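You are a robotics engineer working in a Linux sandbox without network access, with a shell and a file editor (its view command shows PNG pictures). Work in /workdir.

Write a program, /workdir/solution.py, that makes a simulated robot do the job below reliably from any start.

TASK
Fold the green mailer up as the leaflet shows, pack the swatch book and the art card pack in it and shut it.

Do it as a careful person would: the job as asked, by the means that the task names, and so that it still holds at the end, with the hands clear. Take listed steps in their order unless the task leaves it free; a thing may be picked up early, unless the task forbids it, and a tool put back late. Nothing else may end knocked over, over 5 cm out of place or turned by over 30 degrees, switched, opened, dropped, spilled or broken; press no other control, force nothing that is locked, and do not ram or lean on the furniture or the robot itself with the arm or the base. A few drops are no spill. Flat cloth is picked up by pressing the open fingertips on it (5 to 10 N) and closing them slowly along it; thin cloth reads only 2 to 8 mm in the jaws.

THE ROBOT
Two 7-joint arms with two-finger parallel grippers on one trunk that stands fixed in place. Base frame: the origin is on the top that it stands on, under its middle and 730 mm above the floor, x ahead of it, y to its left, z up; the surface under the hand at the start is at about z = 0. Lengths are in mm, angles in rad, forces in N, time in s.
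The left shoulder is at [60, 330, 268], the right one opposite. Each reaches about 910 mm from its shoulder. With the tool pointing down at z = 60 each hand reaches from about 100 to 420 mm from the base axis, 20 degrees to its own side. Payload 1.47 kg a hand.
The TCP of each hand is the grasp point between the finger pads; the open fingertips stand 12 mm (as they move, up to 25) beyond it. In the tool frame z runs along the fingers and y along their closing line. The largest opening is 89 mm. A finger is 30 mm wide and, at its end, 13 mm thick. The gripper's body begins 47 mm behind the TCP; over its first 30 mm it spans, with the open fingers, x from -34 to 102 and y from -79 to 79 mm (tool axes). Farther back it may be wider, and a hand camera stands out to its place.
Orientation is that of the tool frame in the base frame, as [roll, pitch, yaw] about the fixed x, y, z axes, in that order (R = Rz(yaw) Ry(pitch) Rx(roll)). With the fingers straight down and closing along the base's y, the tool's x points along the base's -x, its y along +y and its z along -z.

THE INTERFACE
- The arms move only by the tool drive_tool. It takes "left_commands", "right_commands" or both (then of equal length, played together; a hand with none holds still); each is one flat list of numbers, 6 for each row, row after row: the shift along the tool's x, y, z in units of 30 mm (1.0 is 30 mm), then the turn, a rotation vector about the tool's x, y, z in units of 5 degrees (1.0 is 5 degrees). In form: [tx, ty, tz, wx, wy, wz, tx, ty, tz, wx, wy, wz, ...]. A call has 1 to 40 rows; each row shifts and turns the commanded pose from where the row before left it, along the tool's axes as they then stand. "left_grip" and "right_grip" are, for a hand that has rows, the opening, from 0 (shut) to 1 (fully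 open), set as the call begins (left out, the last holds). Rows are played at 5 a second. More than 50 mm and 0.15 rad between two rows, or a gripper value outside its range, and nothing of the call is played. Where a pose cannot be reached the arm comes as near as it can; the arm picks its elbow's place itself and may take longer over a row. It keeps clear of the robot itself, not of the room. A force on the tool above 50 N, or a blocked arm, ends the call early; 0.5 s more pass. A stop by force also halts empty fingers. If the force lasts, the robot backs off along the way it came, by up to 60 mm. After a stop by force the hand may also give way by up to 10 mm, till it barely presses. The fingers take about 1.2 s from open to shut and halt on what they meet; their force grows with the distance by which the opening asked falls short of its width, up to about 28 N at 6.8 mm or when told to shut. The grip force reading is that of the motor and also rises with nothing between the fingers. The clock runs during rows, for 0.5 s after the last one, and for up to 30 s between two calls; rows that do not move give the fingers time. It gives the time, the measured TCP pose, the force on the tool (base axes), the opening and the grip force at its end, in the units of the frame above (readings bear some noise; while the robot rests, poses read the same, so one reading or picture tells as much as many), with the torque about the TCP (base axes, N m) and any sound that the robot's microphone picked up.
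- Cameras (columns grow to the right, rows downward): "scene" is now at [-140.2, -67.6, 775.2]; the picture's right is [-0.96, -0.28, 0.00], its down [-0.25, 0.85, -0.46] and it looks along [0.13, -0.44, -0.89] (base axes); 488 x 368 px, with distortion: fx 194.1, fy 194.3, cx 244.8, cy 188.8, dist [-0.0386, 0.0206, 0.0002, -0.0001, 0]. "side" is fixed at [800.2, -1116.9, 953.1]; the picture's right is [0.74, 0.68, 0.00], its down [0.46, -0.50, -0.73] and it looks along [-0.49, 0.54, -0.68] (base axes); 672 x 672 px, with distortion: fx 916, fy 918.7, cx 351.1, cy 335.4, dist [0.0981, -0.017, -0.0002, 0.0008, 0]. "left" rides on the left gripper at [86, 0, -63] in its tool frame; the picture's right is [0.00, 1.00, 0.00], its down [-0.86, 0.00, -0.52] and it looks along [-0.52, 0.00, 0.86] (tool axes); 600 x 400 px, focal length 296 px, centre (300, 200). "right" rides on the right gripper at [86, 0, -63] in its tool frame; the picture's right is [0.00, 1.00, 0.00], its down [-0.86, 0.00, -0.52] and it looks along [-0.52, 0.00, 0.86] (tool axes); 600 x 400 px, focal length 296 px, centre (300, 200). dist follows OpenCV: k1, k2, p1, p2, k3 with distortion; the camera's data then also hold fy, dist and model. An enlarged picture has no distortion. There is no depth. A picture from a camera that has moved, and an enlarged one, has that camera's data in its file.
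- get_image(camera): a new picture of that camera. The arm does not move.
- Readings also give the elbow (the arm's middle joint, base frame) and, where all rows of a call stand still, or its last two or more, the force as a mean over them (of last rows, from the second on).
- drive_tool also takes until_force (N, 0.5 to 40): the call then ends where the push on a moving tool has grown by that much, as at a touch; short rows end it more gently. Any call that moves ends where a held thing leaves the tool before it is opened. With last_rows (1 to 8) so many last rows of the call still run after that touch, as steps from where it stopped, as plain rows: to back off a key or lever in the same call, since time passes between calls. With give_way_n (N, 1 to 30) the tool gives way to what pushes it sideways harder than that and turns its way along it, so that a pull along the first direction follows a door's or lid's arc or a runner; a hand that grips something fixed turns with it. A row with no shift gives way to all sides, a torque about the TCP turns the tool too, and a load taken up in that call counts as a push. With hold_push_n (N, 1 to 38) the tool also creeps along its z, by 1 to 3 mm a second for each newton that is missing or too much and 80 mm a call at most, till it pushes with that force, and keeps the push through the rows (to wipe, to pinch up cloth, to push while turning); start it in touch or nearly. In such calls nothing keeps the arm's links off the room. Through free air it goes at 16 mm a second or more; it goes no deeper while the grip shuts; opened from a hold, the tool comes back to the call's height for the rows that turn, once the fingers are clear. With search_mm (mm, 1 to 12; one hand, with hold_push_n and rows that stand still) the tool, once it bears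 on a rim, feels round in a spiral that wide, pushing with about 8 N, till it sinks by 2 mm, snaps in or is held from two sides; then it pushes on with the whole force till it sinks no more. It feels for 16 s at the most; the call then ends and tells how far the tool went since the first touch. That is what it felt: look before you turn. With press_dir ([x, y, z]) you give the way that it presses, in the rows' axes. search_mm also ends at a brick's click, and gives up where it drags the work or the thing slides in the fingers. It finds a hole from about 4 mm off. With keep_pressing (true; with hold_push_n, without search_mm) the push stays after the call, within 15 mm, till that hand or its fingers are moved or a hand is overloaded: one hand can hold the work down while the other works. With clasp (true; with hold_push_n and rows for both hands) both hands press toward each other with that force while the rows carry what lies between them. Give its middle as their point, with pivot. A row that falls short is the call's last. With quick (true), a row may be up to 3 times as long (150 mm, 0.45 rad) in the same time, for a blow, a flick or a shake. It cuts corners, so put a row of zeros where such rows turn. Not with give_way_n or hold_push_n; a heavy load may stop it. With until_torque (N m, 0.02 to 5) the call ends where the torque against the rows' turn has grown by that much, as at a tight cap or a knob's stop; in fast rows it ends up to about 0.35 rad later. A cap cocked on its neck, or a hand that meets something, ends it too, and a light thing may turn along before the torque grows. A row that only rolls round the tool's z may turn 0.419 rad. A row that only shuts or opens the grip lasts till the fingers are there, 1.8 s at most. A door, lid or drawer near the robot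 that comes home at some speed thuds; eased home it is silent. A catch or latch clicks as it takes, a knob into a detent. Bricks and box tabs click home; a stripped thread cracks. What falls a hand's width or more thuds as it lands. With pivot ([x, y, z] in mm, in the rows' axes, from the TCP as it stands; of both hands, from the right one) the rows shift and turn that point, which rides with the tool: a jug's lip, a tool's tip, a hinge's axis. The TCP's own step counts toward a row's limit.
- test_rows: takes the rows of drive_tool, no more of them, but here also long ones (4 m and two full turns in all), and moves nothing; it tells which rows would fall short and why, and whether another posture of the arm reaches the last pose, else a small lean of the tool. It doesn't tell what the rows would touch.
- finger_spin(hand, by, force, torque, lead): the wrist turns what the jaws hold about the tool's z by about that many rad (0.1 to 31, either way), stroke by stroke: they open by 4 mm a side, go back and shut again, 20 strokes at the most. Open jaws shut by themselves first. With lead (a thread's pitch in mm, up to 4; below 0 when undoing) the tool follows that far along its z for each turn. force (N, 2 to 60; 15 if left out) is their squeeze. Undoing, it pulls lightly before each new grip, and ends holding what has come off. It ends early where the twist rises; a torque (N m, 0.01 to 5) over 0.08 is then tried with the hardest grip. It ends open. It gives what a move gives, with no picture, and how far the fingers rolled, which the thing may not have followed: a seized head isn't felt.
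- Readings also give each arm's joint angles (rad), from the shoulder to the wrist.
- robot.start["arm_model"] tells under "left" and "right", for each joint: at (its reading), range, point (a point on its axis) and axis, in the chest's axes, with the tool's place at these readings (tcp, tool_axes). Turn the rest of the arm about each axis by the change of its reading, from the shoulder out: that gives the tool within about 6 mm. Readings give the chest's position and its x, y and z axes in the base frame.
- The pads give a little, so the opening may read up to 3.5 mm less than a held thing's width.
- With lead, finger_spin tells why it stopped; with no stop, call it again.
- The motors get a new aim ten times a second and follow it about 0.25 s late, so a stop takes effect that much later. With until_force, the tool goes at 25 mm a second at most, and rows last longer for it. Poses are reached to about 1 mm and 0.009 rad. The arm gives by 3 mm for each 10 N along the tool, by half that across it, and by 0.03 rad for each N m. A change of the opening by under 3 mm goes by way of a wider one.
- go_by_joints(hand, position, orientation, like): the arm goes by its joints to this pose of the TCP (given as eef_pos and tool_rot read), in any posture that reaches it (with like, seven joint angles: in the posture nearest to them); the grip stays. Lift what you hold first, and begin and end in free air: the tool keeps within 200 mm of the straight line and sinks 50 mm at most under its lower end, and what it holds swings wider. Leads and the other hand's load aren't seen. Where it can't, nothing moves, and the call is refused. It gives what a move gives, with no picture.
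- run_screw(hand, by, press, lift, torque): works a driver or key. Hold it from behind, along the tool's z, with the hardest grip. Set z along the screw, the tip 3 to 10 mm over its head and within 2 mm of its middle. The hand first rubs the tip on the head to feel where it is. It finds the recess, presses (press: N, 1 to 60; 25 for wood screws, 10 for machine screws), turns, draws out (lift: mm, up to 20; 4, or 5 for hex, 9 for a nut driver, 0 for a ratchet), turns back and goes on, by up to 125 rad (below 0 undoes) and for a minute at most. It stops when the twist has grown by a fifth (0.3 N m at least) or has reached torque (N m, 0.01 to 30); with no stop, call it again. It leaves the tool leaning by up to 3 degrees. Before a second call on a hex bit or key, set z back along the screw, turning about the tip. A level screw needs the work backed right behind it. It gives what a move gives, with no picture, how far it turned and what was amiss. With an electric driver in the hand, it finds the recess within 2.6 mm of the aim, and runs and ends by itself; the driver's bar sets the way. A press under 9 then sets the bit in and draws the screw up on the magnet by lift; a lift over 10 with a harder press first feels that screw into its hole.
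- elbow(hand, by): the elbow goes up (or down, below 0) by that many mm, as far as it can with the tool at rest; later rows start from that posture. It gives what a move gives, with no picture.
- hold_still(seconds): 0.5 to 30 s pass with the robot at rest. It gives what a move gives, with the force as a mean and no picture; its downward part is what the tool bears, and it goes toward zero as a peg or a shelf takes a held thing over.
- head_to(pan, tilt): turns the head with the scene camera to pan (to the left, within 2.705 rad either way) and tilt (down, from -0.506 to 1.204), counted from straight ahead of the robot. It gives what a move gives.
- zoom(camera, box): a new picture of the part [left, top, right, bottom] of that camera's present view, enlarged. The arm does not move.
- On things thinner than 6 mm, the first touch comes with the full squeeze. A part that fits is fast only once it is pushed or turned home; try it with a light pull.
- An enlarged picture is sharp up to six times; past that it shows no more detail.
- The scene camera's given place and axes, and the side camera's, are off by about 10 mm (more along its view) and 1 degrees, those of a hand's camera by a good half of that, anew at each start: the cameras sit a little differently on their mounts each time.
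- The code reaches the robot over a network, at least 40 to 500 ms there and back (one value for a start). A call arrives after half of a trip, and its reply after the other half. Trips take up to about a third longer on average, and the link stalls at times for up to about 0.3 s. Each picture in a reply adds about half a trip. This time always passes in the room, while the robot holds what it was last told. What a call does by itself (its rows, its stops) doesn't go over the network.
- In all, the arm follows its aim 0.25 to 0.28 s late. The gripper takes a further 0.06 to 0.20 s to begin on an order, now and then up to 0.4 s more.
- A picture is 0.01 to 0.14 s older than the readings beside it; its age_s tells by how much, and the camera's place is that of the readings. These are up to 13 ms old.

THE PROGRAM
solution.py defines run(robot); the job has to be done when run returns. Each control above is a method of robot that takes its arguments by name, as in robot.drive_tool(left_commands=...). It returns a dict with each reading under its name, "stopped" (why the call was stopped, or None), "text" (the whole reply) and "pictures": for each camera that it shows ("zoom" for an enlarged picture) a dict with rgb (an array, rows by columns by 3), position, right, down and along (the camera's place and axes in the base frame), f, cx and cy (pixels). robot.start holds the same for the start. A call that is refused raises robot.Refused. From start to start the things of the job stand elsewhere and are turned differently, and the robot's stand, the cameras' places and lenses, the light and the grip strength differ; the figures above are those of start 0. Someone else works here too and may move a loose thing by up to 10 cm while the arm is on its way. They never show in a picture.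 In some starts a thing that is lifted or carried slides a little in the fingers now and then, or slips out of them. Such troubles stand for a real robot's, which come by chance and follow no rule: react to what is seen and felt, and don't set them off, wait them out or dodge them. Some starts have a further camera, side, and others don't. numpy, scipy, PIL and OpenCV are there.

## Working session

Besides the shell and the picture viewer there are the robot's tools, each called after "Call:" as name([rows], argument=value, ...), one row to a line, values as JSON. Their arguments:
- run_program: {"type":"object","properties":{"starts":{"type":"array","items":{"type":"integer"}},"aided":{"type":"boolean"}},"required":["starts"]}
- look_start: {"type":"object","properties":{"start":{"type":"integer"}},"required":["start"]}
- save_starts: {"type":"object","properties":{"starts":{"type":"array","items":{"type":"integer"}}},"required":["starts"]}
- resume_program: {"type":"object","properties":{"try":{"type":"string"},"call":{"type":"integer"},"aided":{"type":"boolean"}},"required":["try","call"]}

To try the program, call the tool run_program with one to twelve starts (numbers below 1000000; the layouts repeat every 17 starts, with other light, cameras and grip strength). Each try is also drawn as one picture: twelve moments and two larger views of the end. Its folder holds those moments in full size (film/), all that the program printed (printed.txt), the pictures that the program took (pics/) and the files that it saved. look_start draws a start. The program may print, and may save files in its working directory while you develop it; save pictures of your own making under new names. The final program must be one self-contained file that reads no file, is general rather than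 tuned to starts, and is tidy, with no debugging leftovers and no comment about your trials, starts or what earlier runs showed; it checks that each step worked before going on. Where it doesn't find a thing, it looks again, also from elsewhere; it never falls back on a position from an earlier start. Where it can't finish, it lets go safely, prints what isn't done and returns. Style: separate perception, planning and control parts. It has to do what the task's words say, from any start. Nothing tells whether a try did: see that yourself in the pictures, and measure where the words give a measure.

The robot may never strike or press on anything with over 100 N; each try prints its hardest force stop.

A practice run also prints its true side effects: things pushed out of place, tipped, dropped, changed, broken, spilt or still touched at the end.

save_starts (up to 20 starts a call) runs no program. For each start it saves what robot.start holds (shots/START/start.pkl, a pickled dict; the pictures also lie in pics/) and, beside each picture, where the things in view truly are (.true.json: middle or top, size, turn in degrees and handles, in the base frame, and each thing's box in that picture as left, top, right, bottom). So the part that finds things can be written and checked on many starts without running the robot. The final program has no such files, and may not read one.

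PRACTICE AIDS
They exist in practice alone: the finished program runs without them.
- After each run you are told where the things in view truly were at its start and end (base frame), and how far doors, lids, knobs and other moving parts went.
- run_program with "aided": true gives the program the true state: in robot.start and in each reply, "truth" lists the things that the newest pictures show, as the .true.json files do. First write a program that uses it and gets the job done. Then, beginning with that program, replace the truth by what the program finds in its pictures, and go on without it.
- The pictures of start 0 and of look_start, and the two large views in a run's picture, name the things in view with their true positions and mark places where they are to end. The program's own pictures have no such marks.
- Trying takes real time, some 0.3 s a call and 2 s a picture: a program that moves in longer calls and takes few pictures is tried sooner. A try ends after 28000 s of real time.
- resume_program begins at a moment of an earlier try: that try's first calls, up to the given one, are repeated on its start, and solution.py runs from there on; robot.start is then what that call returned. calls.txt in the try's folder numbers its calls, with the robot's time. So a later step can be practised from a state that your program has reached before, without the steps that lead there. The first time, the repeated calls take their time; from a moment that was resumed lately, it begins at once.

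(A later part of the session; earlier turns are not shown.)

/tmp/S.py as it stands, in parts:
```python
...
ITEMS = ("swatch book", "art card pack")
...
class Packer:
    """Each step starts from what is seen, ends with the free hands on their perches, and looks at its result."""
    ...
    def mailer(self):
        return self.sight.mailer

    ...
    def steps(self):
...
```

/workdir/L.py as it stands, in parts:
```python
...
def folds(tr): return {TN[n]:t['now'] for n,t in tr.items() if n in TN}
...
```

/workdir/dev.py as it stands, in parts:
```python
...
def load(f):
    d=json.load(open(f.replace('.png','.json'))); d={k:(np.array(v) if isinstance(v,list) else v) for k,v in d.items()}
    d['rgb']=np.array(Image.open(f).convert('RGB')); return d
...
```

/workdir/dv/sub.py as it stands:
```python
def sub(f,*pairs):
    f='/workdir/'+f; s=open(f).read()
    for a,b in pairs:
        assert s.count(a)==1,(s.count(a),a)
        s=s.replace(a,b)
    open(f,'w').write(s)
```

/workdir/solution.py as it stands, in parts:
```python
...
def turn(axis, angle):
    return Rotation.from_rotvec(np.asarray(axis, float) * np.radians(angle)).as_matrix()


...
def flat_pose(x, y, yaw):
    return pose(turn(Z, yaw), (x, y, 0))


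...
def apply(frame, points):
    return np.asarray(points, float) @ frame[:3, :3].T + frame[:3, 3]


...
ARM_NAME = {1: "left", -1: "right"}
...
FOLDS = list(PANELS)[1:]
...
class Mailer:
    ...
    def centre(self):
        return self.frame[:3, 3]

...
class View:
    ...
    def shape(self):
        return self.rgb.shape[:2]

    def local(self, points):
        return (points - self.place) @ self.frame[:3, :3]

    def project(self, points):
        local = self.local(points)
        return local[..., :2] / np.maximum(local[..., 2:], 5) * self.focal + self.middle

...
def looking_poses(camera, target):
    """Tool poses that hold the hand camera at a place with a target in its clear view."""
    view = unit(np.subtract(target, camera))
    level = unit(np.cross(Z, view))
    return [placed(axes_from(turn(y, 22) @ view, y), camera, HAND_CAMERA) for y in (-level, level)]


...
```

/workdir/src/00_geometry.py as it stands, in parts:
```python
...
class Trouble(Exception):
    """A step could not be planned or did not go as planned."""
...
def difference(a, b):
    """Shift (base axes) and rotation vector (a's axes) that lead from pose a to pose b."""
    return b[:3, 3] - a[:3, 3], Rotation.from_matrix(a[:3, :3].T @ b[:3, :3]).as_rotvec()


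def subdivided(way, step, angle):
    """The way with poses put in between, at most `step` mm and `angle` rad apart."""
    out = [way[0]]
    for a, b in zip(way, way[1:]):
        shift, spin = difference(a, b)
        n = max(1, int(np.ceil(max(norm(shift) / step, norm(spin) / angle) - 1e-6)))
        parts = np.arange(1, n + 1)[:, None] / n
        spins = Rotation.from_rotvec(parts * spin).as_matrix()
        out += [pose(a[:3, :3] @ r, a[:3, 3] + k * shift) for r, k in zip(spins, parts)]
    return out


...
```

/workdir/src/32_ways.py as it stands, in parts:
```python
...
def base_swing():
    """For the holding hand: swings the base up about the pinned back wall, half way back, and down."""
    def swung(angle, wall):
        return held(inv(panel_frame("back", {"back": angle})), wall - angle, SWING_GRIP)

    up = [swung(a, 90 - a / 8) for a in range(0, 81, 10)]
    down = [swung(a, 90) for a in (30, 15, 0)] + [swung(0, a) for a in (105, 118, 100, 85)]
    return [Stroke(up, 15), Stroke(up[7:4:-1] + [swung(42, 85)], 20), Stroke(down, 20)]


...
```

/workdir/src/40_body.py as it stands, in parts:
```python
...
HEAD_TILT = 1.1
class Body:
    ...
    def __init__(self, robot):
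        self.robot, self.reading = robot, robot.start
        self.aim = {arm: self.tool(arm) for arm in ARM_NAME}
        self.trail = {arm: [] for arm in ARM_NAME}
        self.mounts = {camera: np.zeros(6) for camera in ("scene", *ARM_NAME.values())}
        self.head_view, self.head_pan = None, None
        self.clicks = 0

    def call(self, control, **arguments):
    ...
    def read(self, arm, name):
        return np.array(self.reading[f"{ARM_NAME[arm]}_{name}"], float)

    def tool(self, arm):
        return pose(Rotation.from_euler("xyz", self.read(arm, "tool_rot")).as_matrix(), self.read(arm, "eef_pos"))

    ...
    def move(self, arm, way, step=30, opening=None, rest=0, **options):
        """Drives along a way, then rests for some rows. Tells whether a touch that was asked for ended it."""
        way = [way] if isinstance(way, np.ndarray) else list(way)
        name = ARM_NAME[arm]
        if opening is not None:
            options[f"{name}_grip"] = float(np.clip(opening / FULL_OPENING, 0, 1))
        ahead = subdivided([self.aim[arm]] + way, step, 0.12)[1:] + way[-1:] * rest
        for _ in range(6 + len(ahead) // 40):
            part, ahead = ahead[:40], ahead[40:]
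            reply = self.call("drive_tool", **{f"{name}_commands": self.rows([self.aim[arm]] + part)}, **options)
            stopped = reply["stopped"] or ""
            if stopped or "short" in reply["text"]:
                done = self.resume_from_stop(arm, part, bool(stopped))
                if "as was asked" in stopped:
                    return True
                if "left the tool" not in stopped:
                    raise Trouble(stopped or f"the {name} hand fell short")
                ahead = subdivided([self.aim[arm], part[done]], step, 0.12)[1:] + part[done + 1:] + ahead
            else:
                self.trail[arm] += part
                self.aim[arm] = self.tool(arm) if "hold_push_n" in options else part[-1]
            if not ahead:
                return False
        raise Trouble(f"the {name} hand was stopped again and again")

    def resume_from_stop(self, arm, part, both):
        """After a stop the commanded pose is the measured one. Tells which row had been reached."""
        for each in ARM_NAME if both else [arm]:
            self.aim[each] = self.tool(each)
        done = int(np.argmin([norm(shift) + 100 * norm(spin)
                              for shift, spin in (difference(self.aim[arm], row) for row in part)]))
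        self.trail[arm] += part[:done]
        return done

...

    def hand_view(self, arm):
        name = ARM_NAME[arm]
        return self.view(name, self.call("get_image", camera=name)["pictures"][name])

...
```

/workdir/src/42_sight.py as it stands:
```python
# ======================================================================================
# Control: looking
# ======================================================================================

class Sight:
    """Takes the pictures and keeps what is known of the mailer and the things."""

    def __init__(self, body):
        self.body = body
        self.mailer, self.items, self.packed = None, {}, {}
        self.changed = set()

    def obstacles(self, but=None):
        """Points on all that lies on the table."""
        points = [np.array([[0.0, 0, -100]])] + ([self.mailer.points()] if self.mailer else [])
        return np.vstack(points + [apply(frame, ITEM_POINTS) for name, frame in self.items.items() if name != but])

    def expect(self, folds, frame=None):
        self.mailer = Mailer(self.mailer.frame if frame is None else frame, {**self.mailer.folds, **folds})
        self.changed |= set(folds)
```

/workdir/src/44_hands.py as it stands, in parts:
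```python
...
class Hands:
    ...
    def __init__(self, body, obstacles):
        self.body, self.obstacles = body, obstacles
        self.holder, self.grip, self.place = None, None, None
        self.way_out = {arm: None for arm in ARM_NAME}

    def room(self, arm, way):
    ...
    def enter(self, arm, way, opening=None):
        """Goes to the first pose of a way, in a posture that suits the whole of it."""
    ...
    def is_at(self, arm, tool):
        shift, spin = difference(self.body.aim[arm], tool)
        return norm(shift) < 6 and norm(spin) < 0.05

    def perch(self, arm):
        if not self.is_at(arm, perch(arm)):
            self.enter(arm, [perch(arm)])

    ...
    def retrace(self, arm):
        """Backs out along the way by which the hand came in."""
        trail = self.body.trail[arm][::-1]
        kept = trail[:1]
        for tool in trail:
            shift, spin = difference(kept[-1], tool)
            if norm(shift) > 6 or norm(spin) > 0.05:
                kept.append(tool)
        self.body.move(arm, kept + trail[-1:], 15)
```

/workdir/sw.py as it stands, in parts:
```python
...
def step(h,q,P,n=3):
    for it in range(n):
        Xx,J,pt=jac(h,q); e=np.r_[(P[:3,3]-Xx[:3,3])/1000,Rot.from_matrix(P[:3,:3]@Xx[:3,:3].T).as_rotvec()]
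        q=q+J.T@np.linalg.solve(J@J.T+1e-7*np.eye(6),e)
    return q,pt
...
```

```bash
cd /workdir; export OMP_NUM_THREADS=1 OPENBLAS_NUM_THREADS=1; python3 - <<'E'
import sys; sys.path.insert(0,'dv')
from sub import sub
s=open('src/40_body.py').read()
i=s.index('    def hand_view(self, arm):')
s=s[:i]+'''    def carrier(self, camera):
        """The pose of what a camera rides on, the head aside."""
        return next((self.tool(arm) for arm, name in ARM_NAME.items() if name == camera), np.eye(4))

    def look(self, camera):
        view = self.view(camera, self.call("get_image", camera=camera)["pictures"][camera])
        self.last_look[camera] = view, self.carrier(camera)
        return view

    def turn_head(self, pan):
        if pan != self.head_pan:
            self.call("head_to", pan=pan, tilt=HEAD_TILT)
            self.head_pan = pan
            self.last_look.pop("scene", None)

    def zoom(self, camera, point, radius):
        """An enlarged picture of the space round a point."""
        if camera not in self.last_look:
            self.look(camera)
        whole, carrier = self.last_look[camera]
        point = apply(carrier @ inv(self.carrier(camera)), point)
        size = np.array(whole.shape[::-1])
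        half = np.minimum(size / size[1] * whole.focal * radius / max(whole.local(point)[2], 1), size / 2)
        middle = np.clip(whole.project(point), half, size - half)
        box = [int(n) for n in (*(middle - half), *(middle + half))]
        return self.view(camera, self.call("zoom", camera=camera, box=box)["pictures"]["zoom"])


'''
open('src/40_body.py','w').write(s)
sub('src/40_body.py',("self.head_view, self.head_pan = None, None","self.last_look, self.head_pan = {}, None"))
sub('src/44_hands.py',("        self.way_out = {arm: None for arm in ARM_NAME}\n",""))
E
cat >> src/42_sight.py <<'E'
E
python3 - <<'E'
s=open('/workdir/src/42_sight.py').read().rstrip('\n')+'''

    def mailer_views(self):
        """Enlarged pictures of the mailer from the head and from the hands that wait above it."""
        body, points = self.body, self.mailer.points()
        middle = (points.min(0) + points.max(0)) / 2
        radius = norm(points - middle, axis=1).max()
        body.turn_head(0.0 if abs(middle[1]) < 230 else 0.9 * np.sign(middle[1]))
        cameras = [name for arm, name in ARM_NAME.items() if body.tool(arm)[2, 3] > 300]
        return [body.zoom(camera, middle, 0.9 * radius + 25) for camera in ["scene"] + cameras]


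'''
open('/workdir/src/42_sight.py','w').write(s)
E
cat > dv/aided.py <<'E'
import pickle, time, base64
TN={'front wall':'front','back wall':'back','lid':'lid','tuck flap':'tuck'}
for _a,_n in(('right','left'),('left','right')):
    TN.update({_a+' front ear':'front ear '+_n,_a+' back ear':'back ear '+_n,_a+' lid wing':'wing '+_n,_a+' outer wall':'outer '+_n,_a+' wall top':'top '+_n,_a+' inner wall':'inner '+_n})
def true_frame(tr):
    m=tr['green mailer']; a0=np.radians(m['yaw']); A=[(0,0)];B=[m['centre'][:2]]
    for n,l in {'front wall':(0,-54),'back wall':(0,54),'left outer wall':(-88.3,0),'right outer wall':(88.3,0)}.items():
        if n in tr: A.append(l);B.append(tr[n]['pivot'][:2])
    for s,n in((-1,'left'),(1,'right')):
        if all(abs(tr.get(n+k,{'now':9})['now'])<3 for k in(' outer wall',' wall top',' inner wall')):
            A+=[(s*186.05,0),(s*156.1,0),(s*149.3,0)];B+=[tr[n+' inner wall']['centre'][:2],tr[n+' inner wall']['pivot'][:2],tr[n+' wall top']['pivot'][:2]]
    A=np.array(A,float);B=np.array(B,float); a,bb=A-A.mean(0),B-B.mean(0); k=2500
    th=np.degrees(np.arctan2((a[:,0]*bb[:,1]-a[:,1]*bb[:,0]).sum()+k*np.sin(a0),(a*bb).sum()+k*np.cos(a0)))
    return flat_pose(*(B.mean(0)-turn(Z,th)[:2,:2]@A.mean(0)),th)
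def short(n): return ''.join(w[0] for w in n.split()) if ' ' in n else n[:2]
def show(m): return f"({m.centre[0]:.0f},{m.centre[1]:.0f},{m.yaw:.0f}) "+' '.join(f"{short(n)}{a:.0f}" for n,a in m.folds.items() if abs(a)>2)
class Rec:
    """wraps the robot: counts calls, keeps truth and pictures"""
    def __init__(s,robot):
        s.r=robot; s.start=robot.start; s.Refused=robot.Refused; s.n=0; s.truth={}; s.fresh={}; s.V=[]; s.log=[]; s.hard=0; s.step=''
    def __getattr__(s,name):
        def f(**kw):
            s.n+=1; rep=getattr(s.r,name)(**kw)
            if rep.get('pictures') and 'truth' in rep:
                t=rep['truth']; t=t['things'] if isinstance(t,dict) else t
                t={x['name'].replace('green mailer ',''):x for x in t}; s.truth.update(t); s.fresh.update(t)
            if name in('drive_tool','go_by_joints'):
                s.hard=max(s.hard,*(norm(rep[a+'_ft_force']) for a in('left','right')))
                a='left' if 'left_commands' in kw or kw.get('hand')=='left' else 'right'
                s.log.append(f"{s.n} {s.step[:14]} {name[:5]} {a[0]} p{np.round(rep[a+'_eef_pos']).astype(int).tolist()} w{rep[a+'_width']:.0f} F{np.round(rep['left_ft_force']).astype(int).tolist()}{np.round(rep['right_ft_force']).astype(int).tolist()} {(rep['stopped'] or '')[:60]} {' '.join(l for l in rep['text'].splitlines() if l.startswith('heard') or 'short' in l)[:150]}")
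            return rep
        return f
def recording(robot):
    R=Rec(robot); p=Packer(R); b=p.body; raw=b.view; R.events=[]
    def view(camera,picture):
        pic=dict(picture); pic['rgb']=cv2.imencode('.png',np.asarray(pic['rgb'],np.uint8))[1]
        R.V.append(dict(camera=camera,picture=pic,reading={k:v for k,v in b.reading.items() if k not in('pictures','text','truth')},call=R.n)); return raw(camera,picture)
    b.view=view
    def event(kind,first,**kw):
        sg=p.sight
        R.events.append(dict(kind=kind,step=R.step,views=list(range(first,len(R.V))),truth=dict(R.truth),fresh=list(R.fresh),holder=p.hands.holder,call=R.n,
            guess=sg.mailer and (sg.mailer.frame,dict(sg.mailer.folds)),changed=set(sg.changed),items=dict(sg.items),packed=dict(sg.packed),mounts={k:v.copy() for k,v in b.mounts.items()},**kw)); R.fresh={}
    R.event=event
    return R,p
def true_item(t): return flat_pose(*t['centre'][:2],t['yaw'])
def true_mailer(tr): return Mailer(true_frame(tr),{TN[n]:t['now'] for n,t in tr.items() if n in TN})
def aid(R,p):
    sg,b=p.sight,p.body
    def take(fresh):
        tm=true_mailer({n:R.truth[n] for n in fresh if n in R.truth} if 'green mailer' in fresh else R.truth)
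        sg.mailer=Mailer(tm.frame,{**(sg.mailer.folds if sg.mailer else dict.fromkeys(FOLDS,0.)),**tm.folds}); sg.changed=set()
    def survey():
        k=len(R.V)
        for pan,y in((0.9,480),(-0.9,-480),(0.0,0)): b.turn_head(pan); b.zoom('scene',np.array([160.,y,0]),330)
        for c in('left','right'): b.look(c)
        for arm in(1,-1):
            if all(n in R.truth for n in ITEMS): break
            p.hands.enter(-arm,[looking_poses((310,-300*arm,340),(150,-570*arm,0))[1]]); b.look(ARM_NAME[-arm]); p.hands.perch(-arm)
        fresh=list(R.fresh); R.event('survey',k); take(fresh); sg.items={n:true_item(R.truth[n]) for n in ITEMS}
    def observe(drift):
        k=len(R.V); sg.mailer_views(); fresh=list(R.fresh); R.event('observe',k,drift=drift); take(fresh)
    def look_at_item(name,arm):
        k=len(R.V); b.look(ARM_NAME[arm]); fresh=list(R.fresh); R.event('item',k,name=name,arm=arm)
        if name in fresh:
            f=true_item(R.truth[name]); old=sg.items[name]
            sg.items[name]=f if f[:3,0]@old[:3,0]>0 else f@flat_pose(0,0,180)
    def look_at_held(name,arm,holding):
        k=len(R.V); b.look(ARM_NAME[arm]); R.event('held',k,name=name,arm=arm,holding=holding); return holding
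    sg.survey,sg.observe,sg.look_at_item,sg.look_at_held=survey,observe,look_at_item,look_at_held
def get_state(p):
    sg,h,b=p.sight,p.hands,p.body
    return dict(m=sg.mailer and (sg.mailer.frame,sg.mailer.folds),items=sg.items,packed=sg.packed,side=p.side,goal=p.blank_goal,h=(h.holder,h.grip,h.place),aim=b.aim,mounts=b.mounts,pan=b.head_pan,
        extra={k:v for k,v in vars(sg).items() if k not in('body','mailer','items','packed') and not callable(v)})
def set_state(p,s):
    sg,h,b=p.sight,p.hands,p.body
    sg.mailer=s['m'] and Mailer(*s['m']); sg.items,sg.packed,p.side,p.blank_goal=s['items'],s['packed'],s['side'],s['goal']; h.holder,h.grip,h.place=s['h']; b.mounts.update(s['mounts']); b.head_pan=s['pan']; vars(sg).update(s['extra'])
    for a in(1,-1):
        if norm((b.aim[a]-s['aim'][a])[:3,3])<4: b.aim[a]=s['aim'][a]
RESUME=None; AID=True; STOP='zz'
def run(robot):
    R,p=recording(robot); t0=time.time(); states={}; first=0
    if AID: aid(R,p)
    if RESUME: first,R.n,st=pickle.loads(base64.b64decode(RESUME)); set_state(p,st)
    try:
        for k,(name,f) in enumerate(p.steps()):
            if k<first: continue
            states[k]=pickle.dumps((k,R.n,get_state(p))); R.step=name; R.hard=0; n0=R.n; err=''
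            try: f()
            except Trouble as e: err='TROUBLE '+str(e)
            R.log.append(f"== {k} @{n0} {name[:22]} F{R.hard:.0f} {show(p.mailer) if p.mailer else ''} {err}"); 
            if err:
                print(R.log[-1]); k0=len(R.V)
                for c in('scene','left','right'): p.body.zoom(c,p.mailer.centre+30*Z,220)
                R.event('fail',k0); print('true',show(true_mailer(R.truth)) if R.truth else ''); break
            if name.startswith(STOP): break
        else: print('DONE',show(p.mailer))
    finally:
        pickle.dump(dict(V=R.V,events=R.events,states=states),open('rec.pkl','wb')); open('log.txt','w').write('\n'.join(R.log)+'\n'); print(f'{time.time()-t0:.0f}s {R.n} calls')
E
cat > dv/res.py <<'E'
"""python3 dv/res.py RUN STEP [extra files] -> builds solution.py that resumes at that step; prints call number"""
import sys,pickle,base64,os,glob
d=glob.glob(f'/workdir/runs/{sys.argv[1]}*')[0]; s=pickle.load(open(d+'/rec.pkl','rb'))['states'][int(sys.argv[2])]
open('/tmp/res.py','w').write(f"RESUME={base64.b64encode(s)!r}\n"+os.environ.get('SET','')+'\n')
os.system('cd /workdir; sh mk dv/aided.py /tmp/res.py '+' '.join(sys.argv[3:])); print(d,'call',pickle.loads(s)[1])
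E
sh mk dv/aided.py; python3 -c "import solution"
```

```text
(no output)
```

Call:
run_program(starts=[6], aided=true)

```text
start 6: the program ran to its end; ended at 231 s after 123 calls; force stops 0; side effects: mailer front is still touched; picture: runs/069_start6/film.png
truly, at the start (base frame, mm): green mailer middle [265.0, -9.0, 2.0], turned 92.0 degrees; swatch book middle [246.0, -392.0, 9.0], turned 88.0 degrees; green mailer inside top [261.0, -9.0, 3.0], turned 92.0 degrees; art card pack middle [262.0, 266.0, 9.0], turned 38.0 degrees; green mailer right front ear middle [344.0, 104.0, 2.0], turned to -0.0 degrees (shut 90.0, open 0.0); green mailer front wall middle [349.0, -5.0, 2.0], turned to -0.0 degrees (shut 90.0, open 0.0); green mailer right outer wall middle [260.0, 110.0, 2.0], turned to -0.0 degrees (shut 90.0, open 0.0); green mailer right wall top middle [259.0, 144.0, 2.0], turned to 0.0 degrees (shut 90.0, open 0.0); green mailer right inner wall middle [257.0, 177.0, 2.0], turned to 0.0 degrees (shut 90.0, open 0.0); green mailer left front ear middle [353.0, -114.0, 2.0], turned to -0.0 degrees (shut 90.0, open 0.0); green mailer left inner wall middle [273.0, -195.0, 2.0], turned to 0.0 degrees (shut 90.0, open 0.0); green mailer right back ear middle [178.0, 96.0, 2.0], turned to 0.0 degrees (shut 90.0, open 0.0); green mailer left wall top middle [272.0, -161.0, 2.0], turned to 0.0 degrees (shut 90.0, open 0.0); green mailer back wall middle [181.0, -12.0, 2.0], turned to -0.0 degrees (shut 90.0, open 0.0); green mailer left outer wall middle [271.0, -128.0, 2.0], turned to -0.0 degrees (shut 90.0, open 0.0); green mailer left back ear middle [187.0, -121.0, 2.0], turned to 0.0 degrees (shut 90.0, open 0.0)
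truly, at the end (base frame, mm): green mailer middle [280.0, -120.0, 2.0], turned 90.0 degrees; swatch book middle [254.0, -395.0, 9.0], turned 180.0 degrees; green mailer inside top [276.0, -120.0, 3.0], turned 90.0 degrees; art card pack middle [253.0, 290.0, 9.0], turned 0.0 degrees; green mailer left front ear middle [325.0, -229.0, 29.0], turned to -0.9 degrees (shut 90.0, open 0.0); green mailer front wall middle [325.0, -120.0, 30.0], turned to 108.0 degrees (shut 90.0, open 0.0); green mailer left outer wall middle [280.0, -239.0, 2.0], turned to 0.3 degrees (shut 90.0, open 0.0); green mailer left wall top middle [280.0, -273.0, 2.0], turned to 0.0 degrees (shut 90.0, open 0.0); green mailer left back ear middle [201.0, -228.0, 16.0], turned to 0.2 degrees (shut 90.0, open 0.0); green mailer back wall middle [200.0, -120.0, 17.0], turned to 30.3 degrees (shut 90.0, open 0.0); green mailer left inner wall middle [280.0, -306.0, 2.0], turned to -0.0 degrees (shut 90.0, open 0.0); green mailer right front ear middle [326.0, -11.0, 29.0], turned to -0.9 degrees (shut 90.0, open 0.0); green mailer right inner wall middle [280.0, 66.0, 2.0], turned to 0.0 degrees (shut 90.0, open 0.0); green mailer right outer wall middle [280.0, -1.0, 2.0], turned to 0.1 degrees (shut 90.0, open 0.0); green mailer right wall top middle [280.0, 33.0, 2.0], turned to 0.0 degrees (shut 90.0, open 0.0); green mailer left lid wing middle [128.0, -219.0, 59.0], turned to 0.2 degrees (shut 90.0, open 0.0)
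truly, parts that move: green mailer right front ear turns from 90 (shut) to 0 (open) degrees: -0 at the start, -4.9 to -0 on the way, -0.9 at the end; green mailer front wall turns from 90 (shut) to 0 (open) degrees: -0 at the start, -0 to 137.9 on the way, 108 at the end; green mailer right outer wall turns from 90 (shut) to 0 (open) degrees: -0 at the start, -0 to 0.3 on the way, 0.1 at the end; green mailer right wall top turns from 90 (shut) to 0 (open) degrees: 0 at the start, 0 to 0 on the way, 0 at the end; green mailer right inner wall turns from 90 (shut) to 0 (open) degrees: 0 at the start, 0 to 0 on the way, 0 at the end; green mailer left front ear turns from 90 (shut) to 0 (open) degrees: -0 at the start, -4.9 to -0 on the way, -0.9 at the end; green mailer left inner wall turns from 90 (shut) to 0 (open) degrees: 0 at the start, 0 to 0 on the way, -0 at the end; green mailer right back ear turns from 90 (shut) to 0 (open) degrees: 0 at the start, 0 to 0.4 on the way, 0.4 at the end
== 4 @103 crease the back wall F19 (278,-120,90) fr89 TROUBLE the right hand fell short
true (280,-120,90) fr108 ba30
360s 123 calls
```

```bash
cd /workdir; cat runs/069_start6/log.txt | cut -c1-230 | grep -v "put the\|find the" | tail -60; grep "^==" runs/069_start6/log.txt
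```

```text
53 bring the blan go_by r p[291, 6, 129] w67 F[-1, 0, 0][1, 0, 0]  
54 bring the blan drive r p[291, 4, 97] w0 F[0, 0, 0][0, 1, 0]  
55 bring the blan drive r p[291, 4, 39] w0 F[0, -1, 0][0, 0, 0]  
56 bring the blan drive r p[291, 5, 28] w0 F[0, 1, 0][-1, 1, 0] stopped in row 7 (right hand): the force on the tool changed 
57 bring the blan drive r p[291, 5, 27] w0 F[0, 0, 0][-2, -2, 4]  
58 bring the blan drive r p[200, -44, 27] w0 F[0, 0, -1][0, 1, 4]  
59 bring the blan drive r p[201, -43, 107] w0 F[0, 0, -1][-1, 1, 0]  
60 bring the blan go_by r p[360, -188, 381] w0 F[0, 0, 0][0, 0, 0]  
61 bring the blan drive r p[359, -188, 381] w0 F[0, 0, 0][0, -1, 0]  
65 bring the blan go_by l p[235, -18, 130] w67 F[0, 0, 1][0, 0, 0]  
66 bring the blan drive l p[236, -19, 97] w0 F[0, 0, 0][1, 0, 1]  
67 bring the blan drive l p[237, -21, 40] w0 F[0, 0, 0][0, 1, 0]  
68 bring the blan drive l p[236, -19, 27] w0 F[0, 0, 1][0, 1, 0] stopped in row 6 (left hand): the force on the tool changed  
69 bring the blan drive l p[236, -19, 27] w0 F[-1, 0, 4][0, -1, -1]  
70 bring the blan drive l p[223, -35, 27] w0 F[2, 3, 7][0, 0, -1]  
71 bring the blan drive l p[223, -32, 107] w0 F[0, 0, 0][1, 0, 0]  
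72 bring the blan go_by l p[359, 188, 381] w0 F[0, 0, -1][0, 0, -1]  
73 bring the blan drive l p[359, 188, 381] w0 F[-1, 0, 0][1, 1, -1]  
== 2 @52 bring the blank before F8 (228,-28,91)  
77 raise the fron drive l p[359, 189, 420] w0 F[0, 0, -1][0, 0, -1]  
78 raise the fron go_by l p[191, -12, 130] w0 F[1, 1, 1][0, 0, 0]  
79 raise the fron drive l p[192, -13, 88] w0 F[0, 0, 1][1, 1, 0]  
80 raise the fron go_by r p[365, -49, 130] w0 F[0, 0, -1][0, 0, 0]  
81 raise the fron drive r p[365, -48, 95] w0 F[0, 0, 0][0, 0, 0]  
82 raise the fron drive r p[364, -50, 36] w0 F[0, 0, 0][0, 0, 0]  
83 raise the fron drive r p[366, -49, 24] w0 F[0, -1, 0][0, 0, 1] stopped in row 5 (right hand): the force on the tool changed 
84 raise the fron drive l p[193, -11, 40] w0 F[1, 0, 0][0, 0, 0]  
85 raise the fron drive l p[192, -12, 30] w0 F[0, 0, 2][0, -1, 0] stopped in row 6 (left hand): the force on the tool changed  
86 raise the fron drive l p[192, -12, 29] w0 F[2, -1, 14][0, 0, 0]  
87 raise the fron drive l p[192, -12, 29] w0 F[1, 3, 26][0, 0, 2]  
88 raise the fron drive l p[192, -12, 29] w0 F[1, 2, 30][0, 0, -1]  
89 raise the fron drive r p[358, -50, 25] w0 F[0, 2, 29][4, -1, 0]  
90 raise the fron drive r p[358, -50, 26] w0 F[0, 1, 31][8, -3, 0]  
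91 raise the fron drive r p[358, -50, 25] w0 F[0, 2, 31][13, -3, 0]  
92 raise the fron drive r p[346, -51, 59] w0 F[-3, 2, 32][13, -4, 4]  
93 raise the fron drive r p[367, -70, 27] w0 F[-2, 2, 32][0, 0, 0]  
94 raise the fron drive r p[270, -94, 50] w0 F[-3, 1, 31][5, -3, 12]  
95 raise the fron drive r p[326, -95, 133] w0 F[-2, 1, 32][0, 0, 0]  
96 raise the fron drive l p[189, -10, 109] w0 F[1, 1, 0][0, 0, 0]  
97 raise the fron go_by l p[360, 187, 381] w0 F[1, 1, 0][0, -1, 0]  
98 raise the fron drive l p[359, 189, 381] w0 F[0, 0, 1][0, 0, 0]  
99 raise the fron go_by r p[359, -188, 381] w0 F[-1, 0, 0][0, 1, 0]  
100 raise the fron drive r p[359, -188, 381] w0 F[0, -1, 0][-1, 0, 0]  
== 3 @76 raise the front wall F32 (226,-27,90) fr71 
104 crease the bac go_by r p[333, -91, 146] w0 F[0, 0, 0][1, 0, 0]  
105 crease the bac drive r p[333, -91, 130] w51 F[0, -1, 0][0, 0, 1]  
106 crease the bac drive r p[287, -84, 46] w51 F[0, 0, 0][0, 0, 0]  
107 crease the bac drive r p[286, -84, 47] w3 F[0, 0, 0][-1, 1, 1]  
108 crease the bac drive r p[333, -177, 49] w3 F[0, 0, -1][0, 0, 0]  
111 crease the bac go_by l p[272, 79, 172] w0 F[1, 0, 0][-1, -1, 0]  
112 crease the bac drive l p[186, -59, 88] w0 F[0, -1, 0][1, 0, 0]  
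113 crease the bac drive l p[187, -58, 39] w0 F[0, 0, 0][0, -1, -1]  
114 crease the bac drive l p[185, -59, 30] w0 F[1, 0, 0][0, 0, 1] stopped in row 5 (left hand): the force on the tool changed  
115 crease the bac drive l p[185, -59, 29] w0 F[0, -1, 12][-1, 0, 0]  
116 crease the bac drive l p[185, -59, 29] w0 F[-1, 2, 19][0, 1, 0]  
117 crease the bac drive r p[252, -177, 153] w3 F[-2, 1, 18][2, 0, 0]  
118 crease the bac drive r p[309, -176, 120] w3 F[-1, 2, 19][-2, 1, -4]  
119 crease the bac drive l p[295, 111, 178] w0 F[0, -1, -1][-1, 0, 1]  
120 crease the bac drive r p[320, -176, 45] w3 F[0, 1, 0][0, 0, 2]  right hand out of reach, approached as far as the arm can: row 10 (row 10: the arm would meet the robot's body; short by 2.0 mm and 0.052 rad)
== 4 @103 crease the back wall F19 (278,-120,90) fr89 TROUBLE the right hand fell short
== 0 @0 find the mailer and th F1 (265,-9,92)  
== 1 @15 put the things aside F2 (265,-9,92)  
== 2 @52 bring the blank before F8 (228,-28,91)  
== 3 @76 raise the front wall F32 (226,-27,90) fr71 
== 4 @103 crease the back wall F19 (278,-120,90) fr89 TROUBLE the right hand fell short
```

View /workdir/runs/069_start6/film.png

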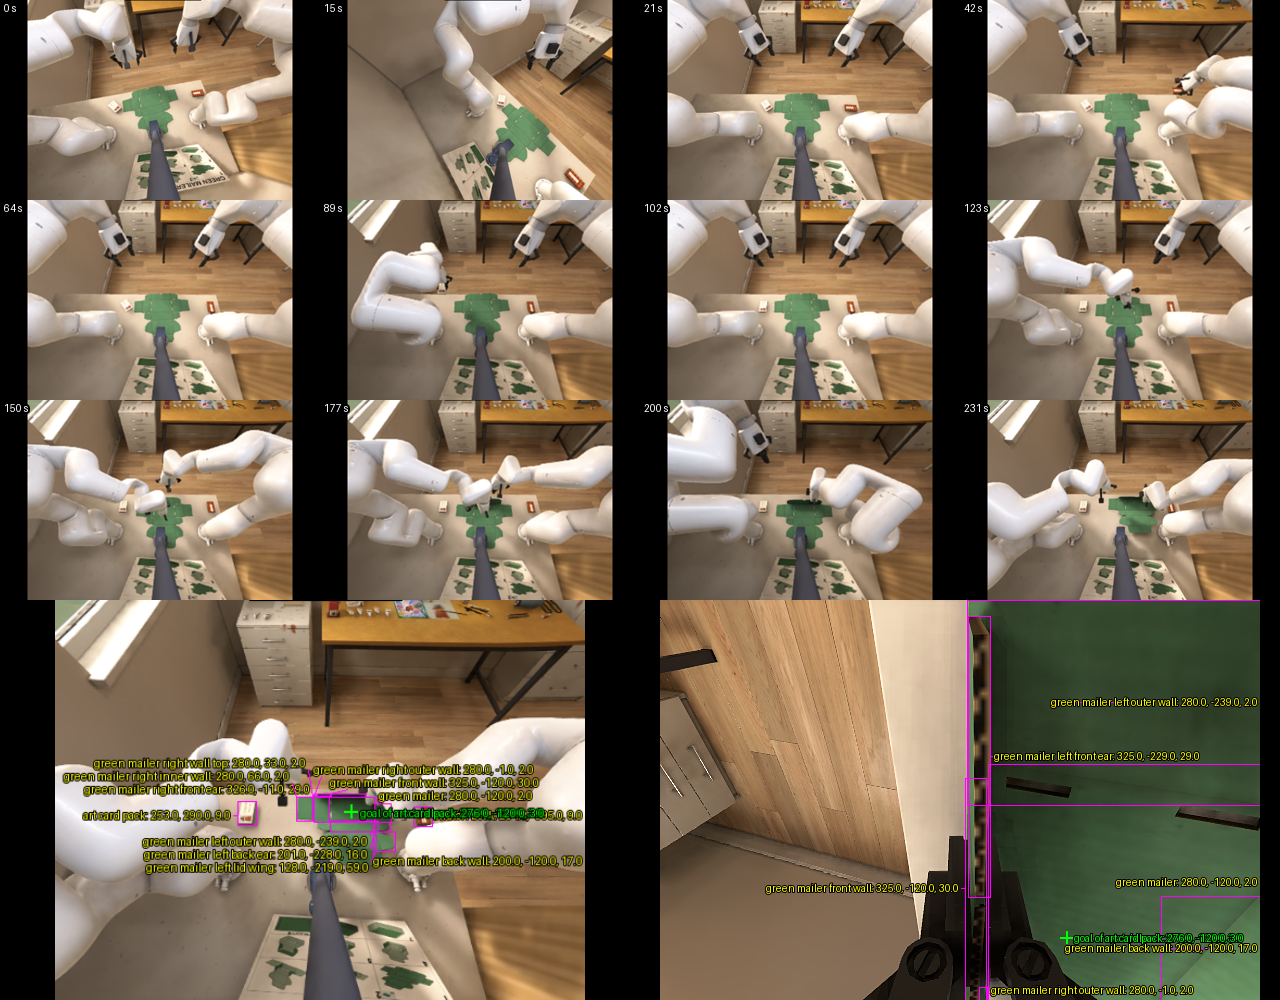

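```bash
cd /workdir; export OMP_NUM_THREADS=1 OPENBLAS_NUM_THREADS=1; python3 - <<'E'
import sys; sys.path.insert(0,'dv')
from sub import sub
sub('src/32_ways.py',("for a in (105, 118, 100, 85)]","for a in (104, 85)]"))
sub('src/40_body.py',('''                if "left the tool" not in stopped:
                    raise Trouble(stopped or f"the {name} hand fell short")
                ahead = subdivided([self.aim[arm], part[done]], step, 0.12)[1:] + part[done + 1:] + ahead
''','''                if stopped and "left the tool" not in stopped:
                    raise Trouble(stopped)
                ahead = part[done + (not stopped):] + ahead
                if ahead:
                    ahead[:1] = subdivided([self.aim[arm], ahead[0]], step, 0.12)[1:]
                elif apart(self.aim[arm], way[-1]) > 10:
                    raise Trouble(f"the {name} hand fell short")
'''),('''        done = int(np.argmin([norm(shift) + 100 * norm(spin)
                              for shift, spin in (difference(self.aim[arm], row) for row in part)]))
''','''        done = int(np.argmin([apart(self.aim[arm], row) for row in part]))
'''))
sub('src/00_geometry.py',('''def subdivided(way''','''def apart(a, b):
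    """How far two poses are from each other, with a turn counted at an arm of 100 mm."""
    shift, spin = difference(a, b)
    return norm(shift) + 100 * norm(spin)


def subdivided(way'''))
sub('src/44_hands.py',('''        shift, spin = difference(self.body.aim[arm], tool)
        return norm(shift) < 6 and norm(spin) < 0.05
''','''        return apart(self.body.aim[arm], tool) < 10
'''),('''            shift, spin = difference(kept[-1], tool)
            if norm(shift) > 6 or norm(spin) > 0.05:
''','''            if apart(kept[-1], tool) > 7:
'''))
sub('dv/aided.py',("s.n+=1; rep=getattr(s.r,name)(**kw)","s.n+=1; t0=time.time(); rep=getattr(s.r,name)(**kw); s.T[name]=s.T.get(name,0)+time.time()-t0"),("s.hard=0; s.step=''","s.hard=0; s.step=''; s.T={}"),("{R.n} calls')","{R.n} calls',{k:round(v) for k,v in R.T.items()})"))
E
sed -n '/def move/,/def resume_from/p' src/40_body.py; grep -n "row 10" runs/069_start6/calls.txt | cut -c1-300; tail -5 runs/069_start6/calls.txt | cut -c1-200; python3 dv/res.py 069 4
```

```text
    def move(self, arm, way, step=30, opening=None, rest=0, **options):
        """Drives along a way, then rests for some rows. Tells whether a touch that was asked for ended it."""
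        way = [way] if isinstance(way, np.ndarray) else list(way)
        name = ARM_NAME[arm]
        if opening is not None:
            options[f"{name}_grip"] = float(np.clip(opening / FULL_OPENING, 0, 1))
        ahead = subdivided([self.aim[arm]] + way, step, 0.12)[1:] + way[-1:] * rest
        for _ in range(6 + len(ahead) // 40):
            part, ahead = ahead[:40], ahead[40:]
            reply = self.call("drive_tool", **{f"{name}_commands": self.rows([self.aim[arm]] + part)}, **options)
            stopped = reply["stopped"] or ""
            if stopped or "short" in reply["text"]:
                done = self.resume_from_stop(arm, part, bool(stopped))
                if "as was asked" in stopped:
                    return True
                if stopped and "left the tool" not in stopped:
                    raise Trouble(stopped)
                ahead = part[done + (not stopped):] + ahead
                if ahead:
                    ahead[:1] = subdivided([self.aim[arm], ahead[0]], step, 0.12)[1:]
                elif apart(self.aim[arm], way[-1]) > 10:
                    raise Trouble(f"the {name} hand fell short")
            else:
                self.trail[arm] += part
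                self.aim[arm] = self.tool(arm) if "hold_push_n" in options else part[-1]
            if not ahead:
                return False
        raise Trouble(f"the {name} hand was stopped again and again")

    def resume_from_stop(self, arm, part, both):
119 226.1 s drive_tool
120 229.8 s drive_tool
121 230.1 s zoom
122 230.4 s zoom
123 230.8 s zoom
/workdir/runs/069_start6 call 103
```

Call:
resume_program(try="069_start6", call=103, aided=true)

```text
start 6: the program ran to its end; ended at 203 s after 13 calls; force stops 1, the hardest at 50 N; side effects: none; picture: runs/070_start6/film.png
truly, at the start (base frame, mm): green mailer middle [265.0, -9.0, 2.0], turned 92.0 degrees; swatch book middle [246.0, -392.0, 9.0], turned 88.0 degrees; green mailer inside top [261.0, -9.0, 3.0], turned 92.0 degrees; art card pack middle [262.0, 266.0, 9.0], turned 38.0 degrees; green mailer right front ear middle [344.0, 104.0, 2.0], turned to -0.0 degrees (shut 90.0, open 0.0); green mailer front wall middle [349.0, -5.0, 2.0], turned to -0.0 degrees (shut 90.0, open 0.0); green mailer right outer wall middle [260.0, 110.0, 2.0], turned to -0.0 degrees (shut 90.0, open 0.0); green mailer right wall top middle [259.0, 144.0, 2.0], turned to 0.0 degrees (shut 90.0, open 0.0); green mailer right inner wall middle [257.0, 177.0, 2.0], turned to 0.0 degrees (shut 90.0, open 0.0); green mailer left front ear middle [353.0, -114.0, 2.0], turned to -0.0 degrees (shut 90.0, open 0.0); green mailer left inner wall middle [273.0, -195.0, 2.0], turned to 0.0 degrees (shut 90.0, open 0.0); green mailer right back ear middle [178.0, 96.0, 2.0], turned to 0.0 degrees (shut 90.0, open 0.0); green mailer left wall top middle [272.0, -161.0, 2.0], turned to 0.0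 degrees (shut 90.0, open 0.0); green mailer back wall middle [181.0, -12.0, 2.0], turned to -0.0 degrees (shut 90.0, open 0.0); green mailer left outer wall middle [271.0, -128.0, 2.0], turned to -0.0 degrees (shut 90.0, open 0.0); green mailer left back ear middle [187.0, -121.0, 2.0], turned to 0.0 degrees (shut 90.0, open 0.0)
truly, at the end (base frame, mm): green mailer middle [228.0, -26.0, 2.0], turned 90.0 degrees; swatch book middle [254.0, -395.0, 9.0], turned -180.0 degrees; green mailer inside top [224.0, -26.0, 3.0], turned 90.0 degrees; art card pack middle [254.0, 290.0, 9.0], turned 0.0 degrees; green mailer left front ear middle [311.0, -135.0, 2.0], turned to 0.0 degrees (shut 90.0, open 0.0); green mailer left wall top middle [228.0, -179.0, 2.0], turned to -0.0 degrees (shut 90.0, open 0.0); green mailer left outer wall middle [228.0, -145.0, 2.0], turned to 0.2 degrees (shut 90.0, open 0.0); green mailer left inner wall middle [228.0, -212.0, 2.0], turned to -0.0 degrees (shut 90.0, open 0.0); green mailer front wall middle [313.0, -26.0, 2.0], turned to 0.3 degrees (shut 90.0, open 0.0); green mailer left back ear middle [145.0, -134.0, 2.0], turned to 0.0 degrees (shut 90.0, open 0.0); green mailer back wall middle [144.0, -26.0, 2.0], turned to 0.1 degrees (shut 90.0, open 0.0); green mailer right front ear middle [312.0, 83.0, 2.0], turned to 0.0 degrees (shut 90.0, open 0.0); green mailer left lid wing middle [60.0, -125.0, 2.0], turned to 0.1 degrees (shut 90.0, open 0.0); green mailer right outer wall middle [229.0, 93.0, 2.0], turned to 0.2 degrees (shut 90.0, open 0.0); green mailer lid middle [61.0, -26.0, 2.0], turned to -0.1 degrees (shut 90.0, open 0.0); green mailer right back ear middle [145.0, 83.0, 2.0], turned to 0.3 degrees (shut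 90.0, open 0.0)
truly, parts that move: green mailer right front ear turns from 90 (shut) to 0 (open) degrees: -0 at the start, -0 to -0 on the way, 0 at the end; green mailer front wall turns from 90 (shut) to 0 (open) degrees: -0 at the start, -0 to 2.5 on the way, 0.3 at the end; green mailer right outer wall turns from 90 (shut) to 0 (open) degrees: -0 at the start, -0 to 0.2 on the way, 0.2 at the end; green mailer right wall top turns from 90 (shut) to 0 (open) degrees: 0 at the start, 0 to 0 on the way, -0 at the end; green mailer right inner wall turns from 90 (shut) to 0 (open) degrees: 0 at the start, 0 to 0 on the way, -0 at the end; green mailer left front ear turns from 90 (shut) to 0 (open) degrees: -0 at the start, -0 to -0 on the way, 0 at the end; green mailer left inner wall turns from 90 (shut) to 0 (open) degrees: 0 at the start, 0 to 0 on the way, -0 at the end; green mailer right back ear turns from 90 (shut) to 0 (open) degrees: 0 at the start, 0 to 0.3 on the way, 0.3 at the end
== 4 @103 crease the back wall F1 (228,-26,90)  TROUBLE the left arm has no clear way
true (228,-26,90) 
28s 116 calls {'go_by_joints': 3, 'drive_tool': 9, 'get_image': 5, 'zoom': 9}
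```

```bash
cd /workdir; ls runs/070_start6; head -120 runs/070_start6/calls.txt | tail -45 | tr '\n' ';'; echo; sed -n 76,104p runs/069_start6/calls.txt | tr '\n' ';'; cat runs/070_start6/log.txt | cut -c1-200
```

```text
calls.txt
film
film.png
log.txt
pics
printed.txt
rec.pkl
solution.py
72 131.2 s go_by_joints;73 132.2 s drive_tool;74 132.4 s zoom;75 132.8 s zoom;76 133.2 s zoom;77 135.0 s drive_tool;78 140.3 s go_by_joints;79 141.4 s drive_tool;80 146.6 s go_by_joints;81 147.6 s drive_tool;82 149.2 s drive_tool;83 151.3 s drive_tool;84 152.8 s drive_tool;85 154.9 s drive_tool;86 156.1 s drive_tool;87 157.3 s drive_tool;88 158.2 s drive_tool;89 159.8 s drive_tool;90 160.7 s drive_tool;91 161.9 s drive_tool;92 163.5 s drive_tool;93 164.8 s drive_tool;94 168.3 s drive_tool;95 171.5 s drive_tool;96 173.4 s drive_tool;97 179.2 s go_by_joints;98 180.8 s drive_tool;99 186.2 s go_by_joints;100 187.0 s drive_tool;101 187.3 s zoom;102 187.7 s zoom;103 188.1 s zoom;104 190.4 s go_by_joints;105 191.8 s drive_tool;106 193.6 s drive_tool;107 196.3 s drive_tool;108 198.5 s drive_tool;109 198.7 s get_image;110 199.1 s zoom;111 199.6 s get_image;112 200.0 s zoom;113 201.5 s zoom;114 201.9 s zoom;115 202.3 s get_image;116 202.7 s zoom;
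76 136.1 s zoom;77 137.8 s drive_tool;78 143.3 s go_by_joints;79 144.4 s drive_tool;80 149.6 s go_by_joints;81 150.7 s drive_tool;82 152.3 s drive_tool;83 154.3 s drive_tool;84 155.9 s drive_tool;85 157.9 s drive_tool;86 159.2 s drive_tool;87 160.4 s drive_tool;88 161.4 s drive_tool;89 162.9 s drive_tool;90 163.8 s drive_tool;91 164.8 s drive_tool;92 166.4 s drive_tool;93 167.8 s drive_tool;94 171.3 s drive_tool;95 174.5 s drive_tool;96 176.4 s drive_tool;97 182.3 s go_by_joints;98 183.9 s drive_tool;99 189.3 s go_by_joints;100 190.3 s drive_tool;101 190.5 s zoom;102 190.9 s zoom;103 191.3 s zoom;104 193.8 s go_by_joints;104 crease the bac go_by r p[333, -91, 146] w0 F[0, 0, -1][1, 0, 0]  
105 crease the bac drive r p[334, -91, 131] w50 F[0, 0, -1][-1, -1, 1]  
106 crease the bac drive r p[288, -84, 46] w50 F[0, -1, 0][0, 0, 0]  
107 crease the bac drive r p[287, -84, 46] w0 F[0, 0, 0][1, 0, -1]  
108 crease the bac drive r p[332, -176, 49] w0 F[1, 0, 0][0, 0, 0]  
== 4 @103 crease the back wall F1 (228,-26,90)  TROUBLE the left arm has no clear way
```

```bash
cd /workdir; sh mk dv/aided.py
```

```text
(no output)
```

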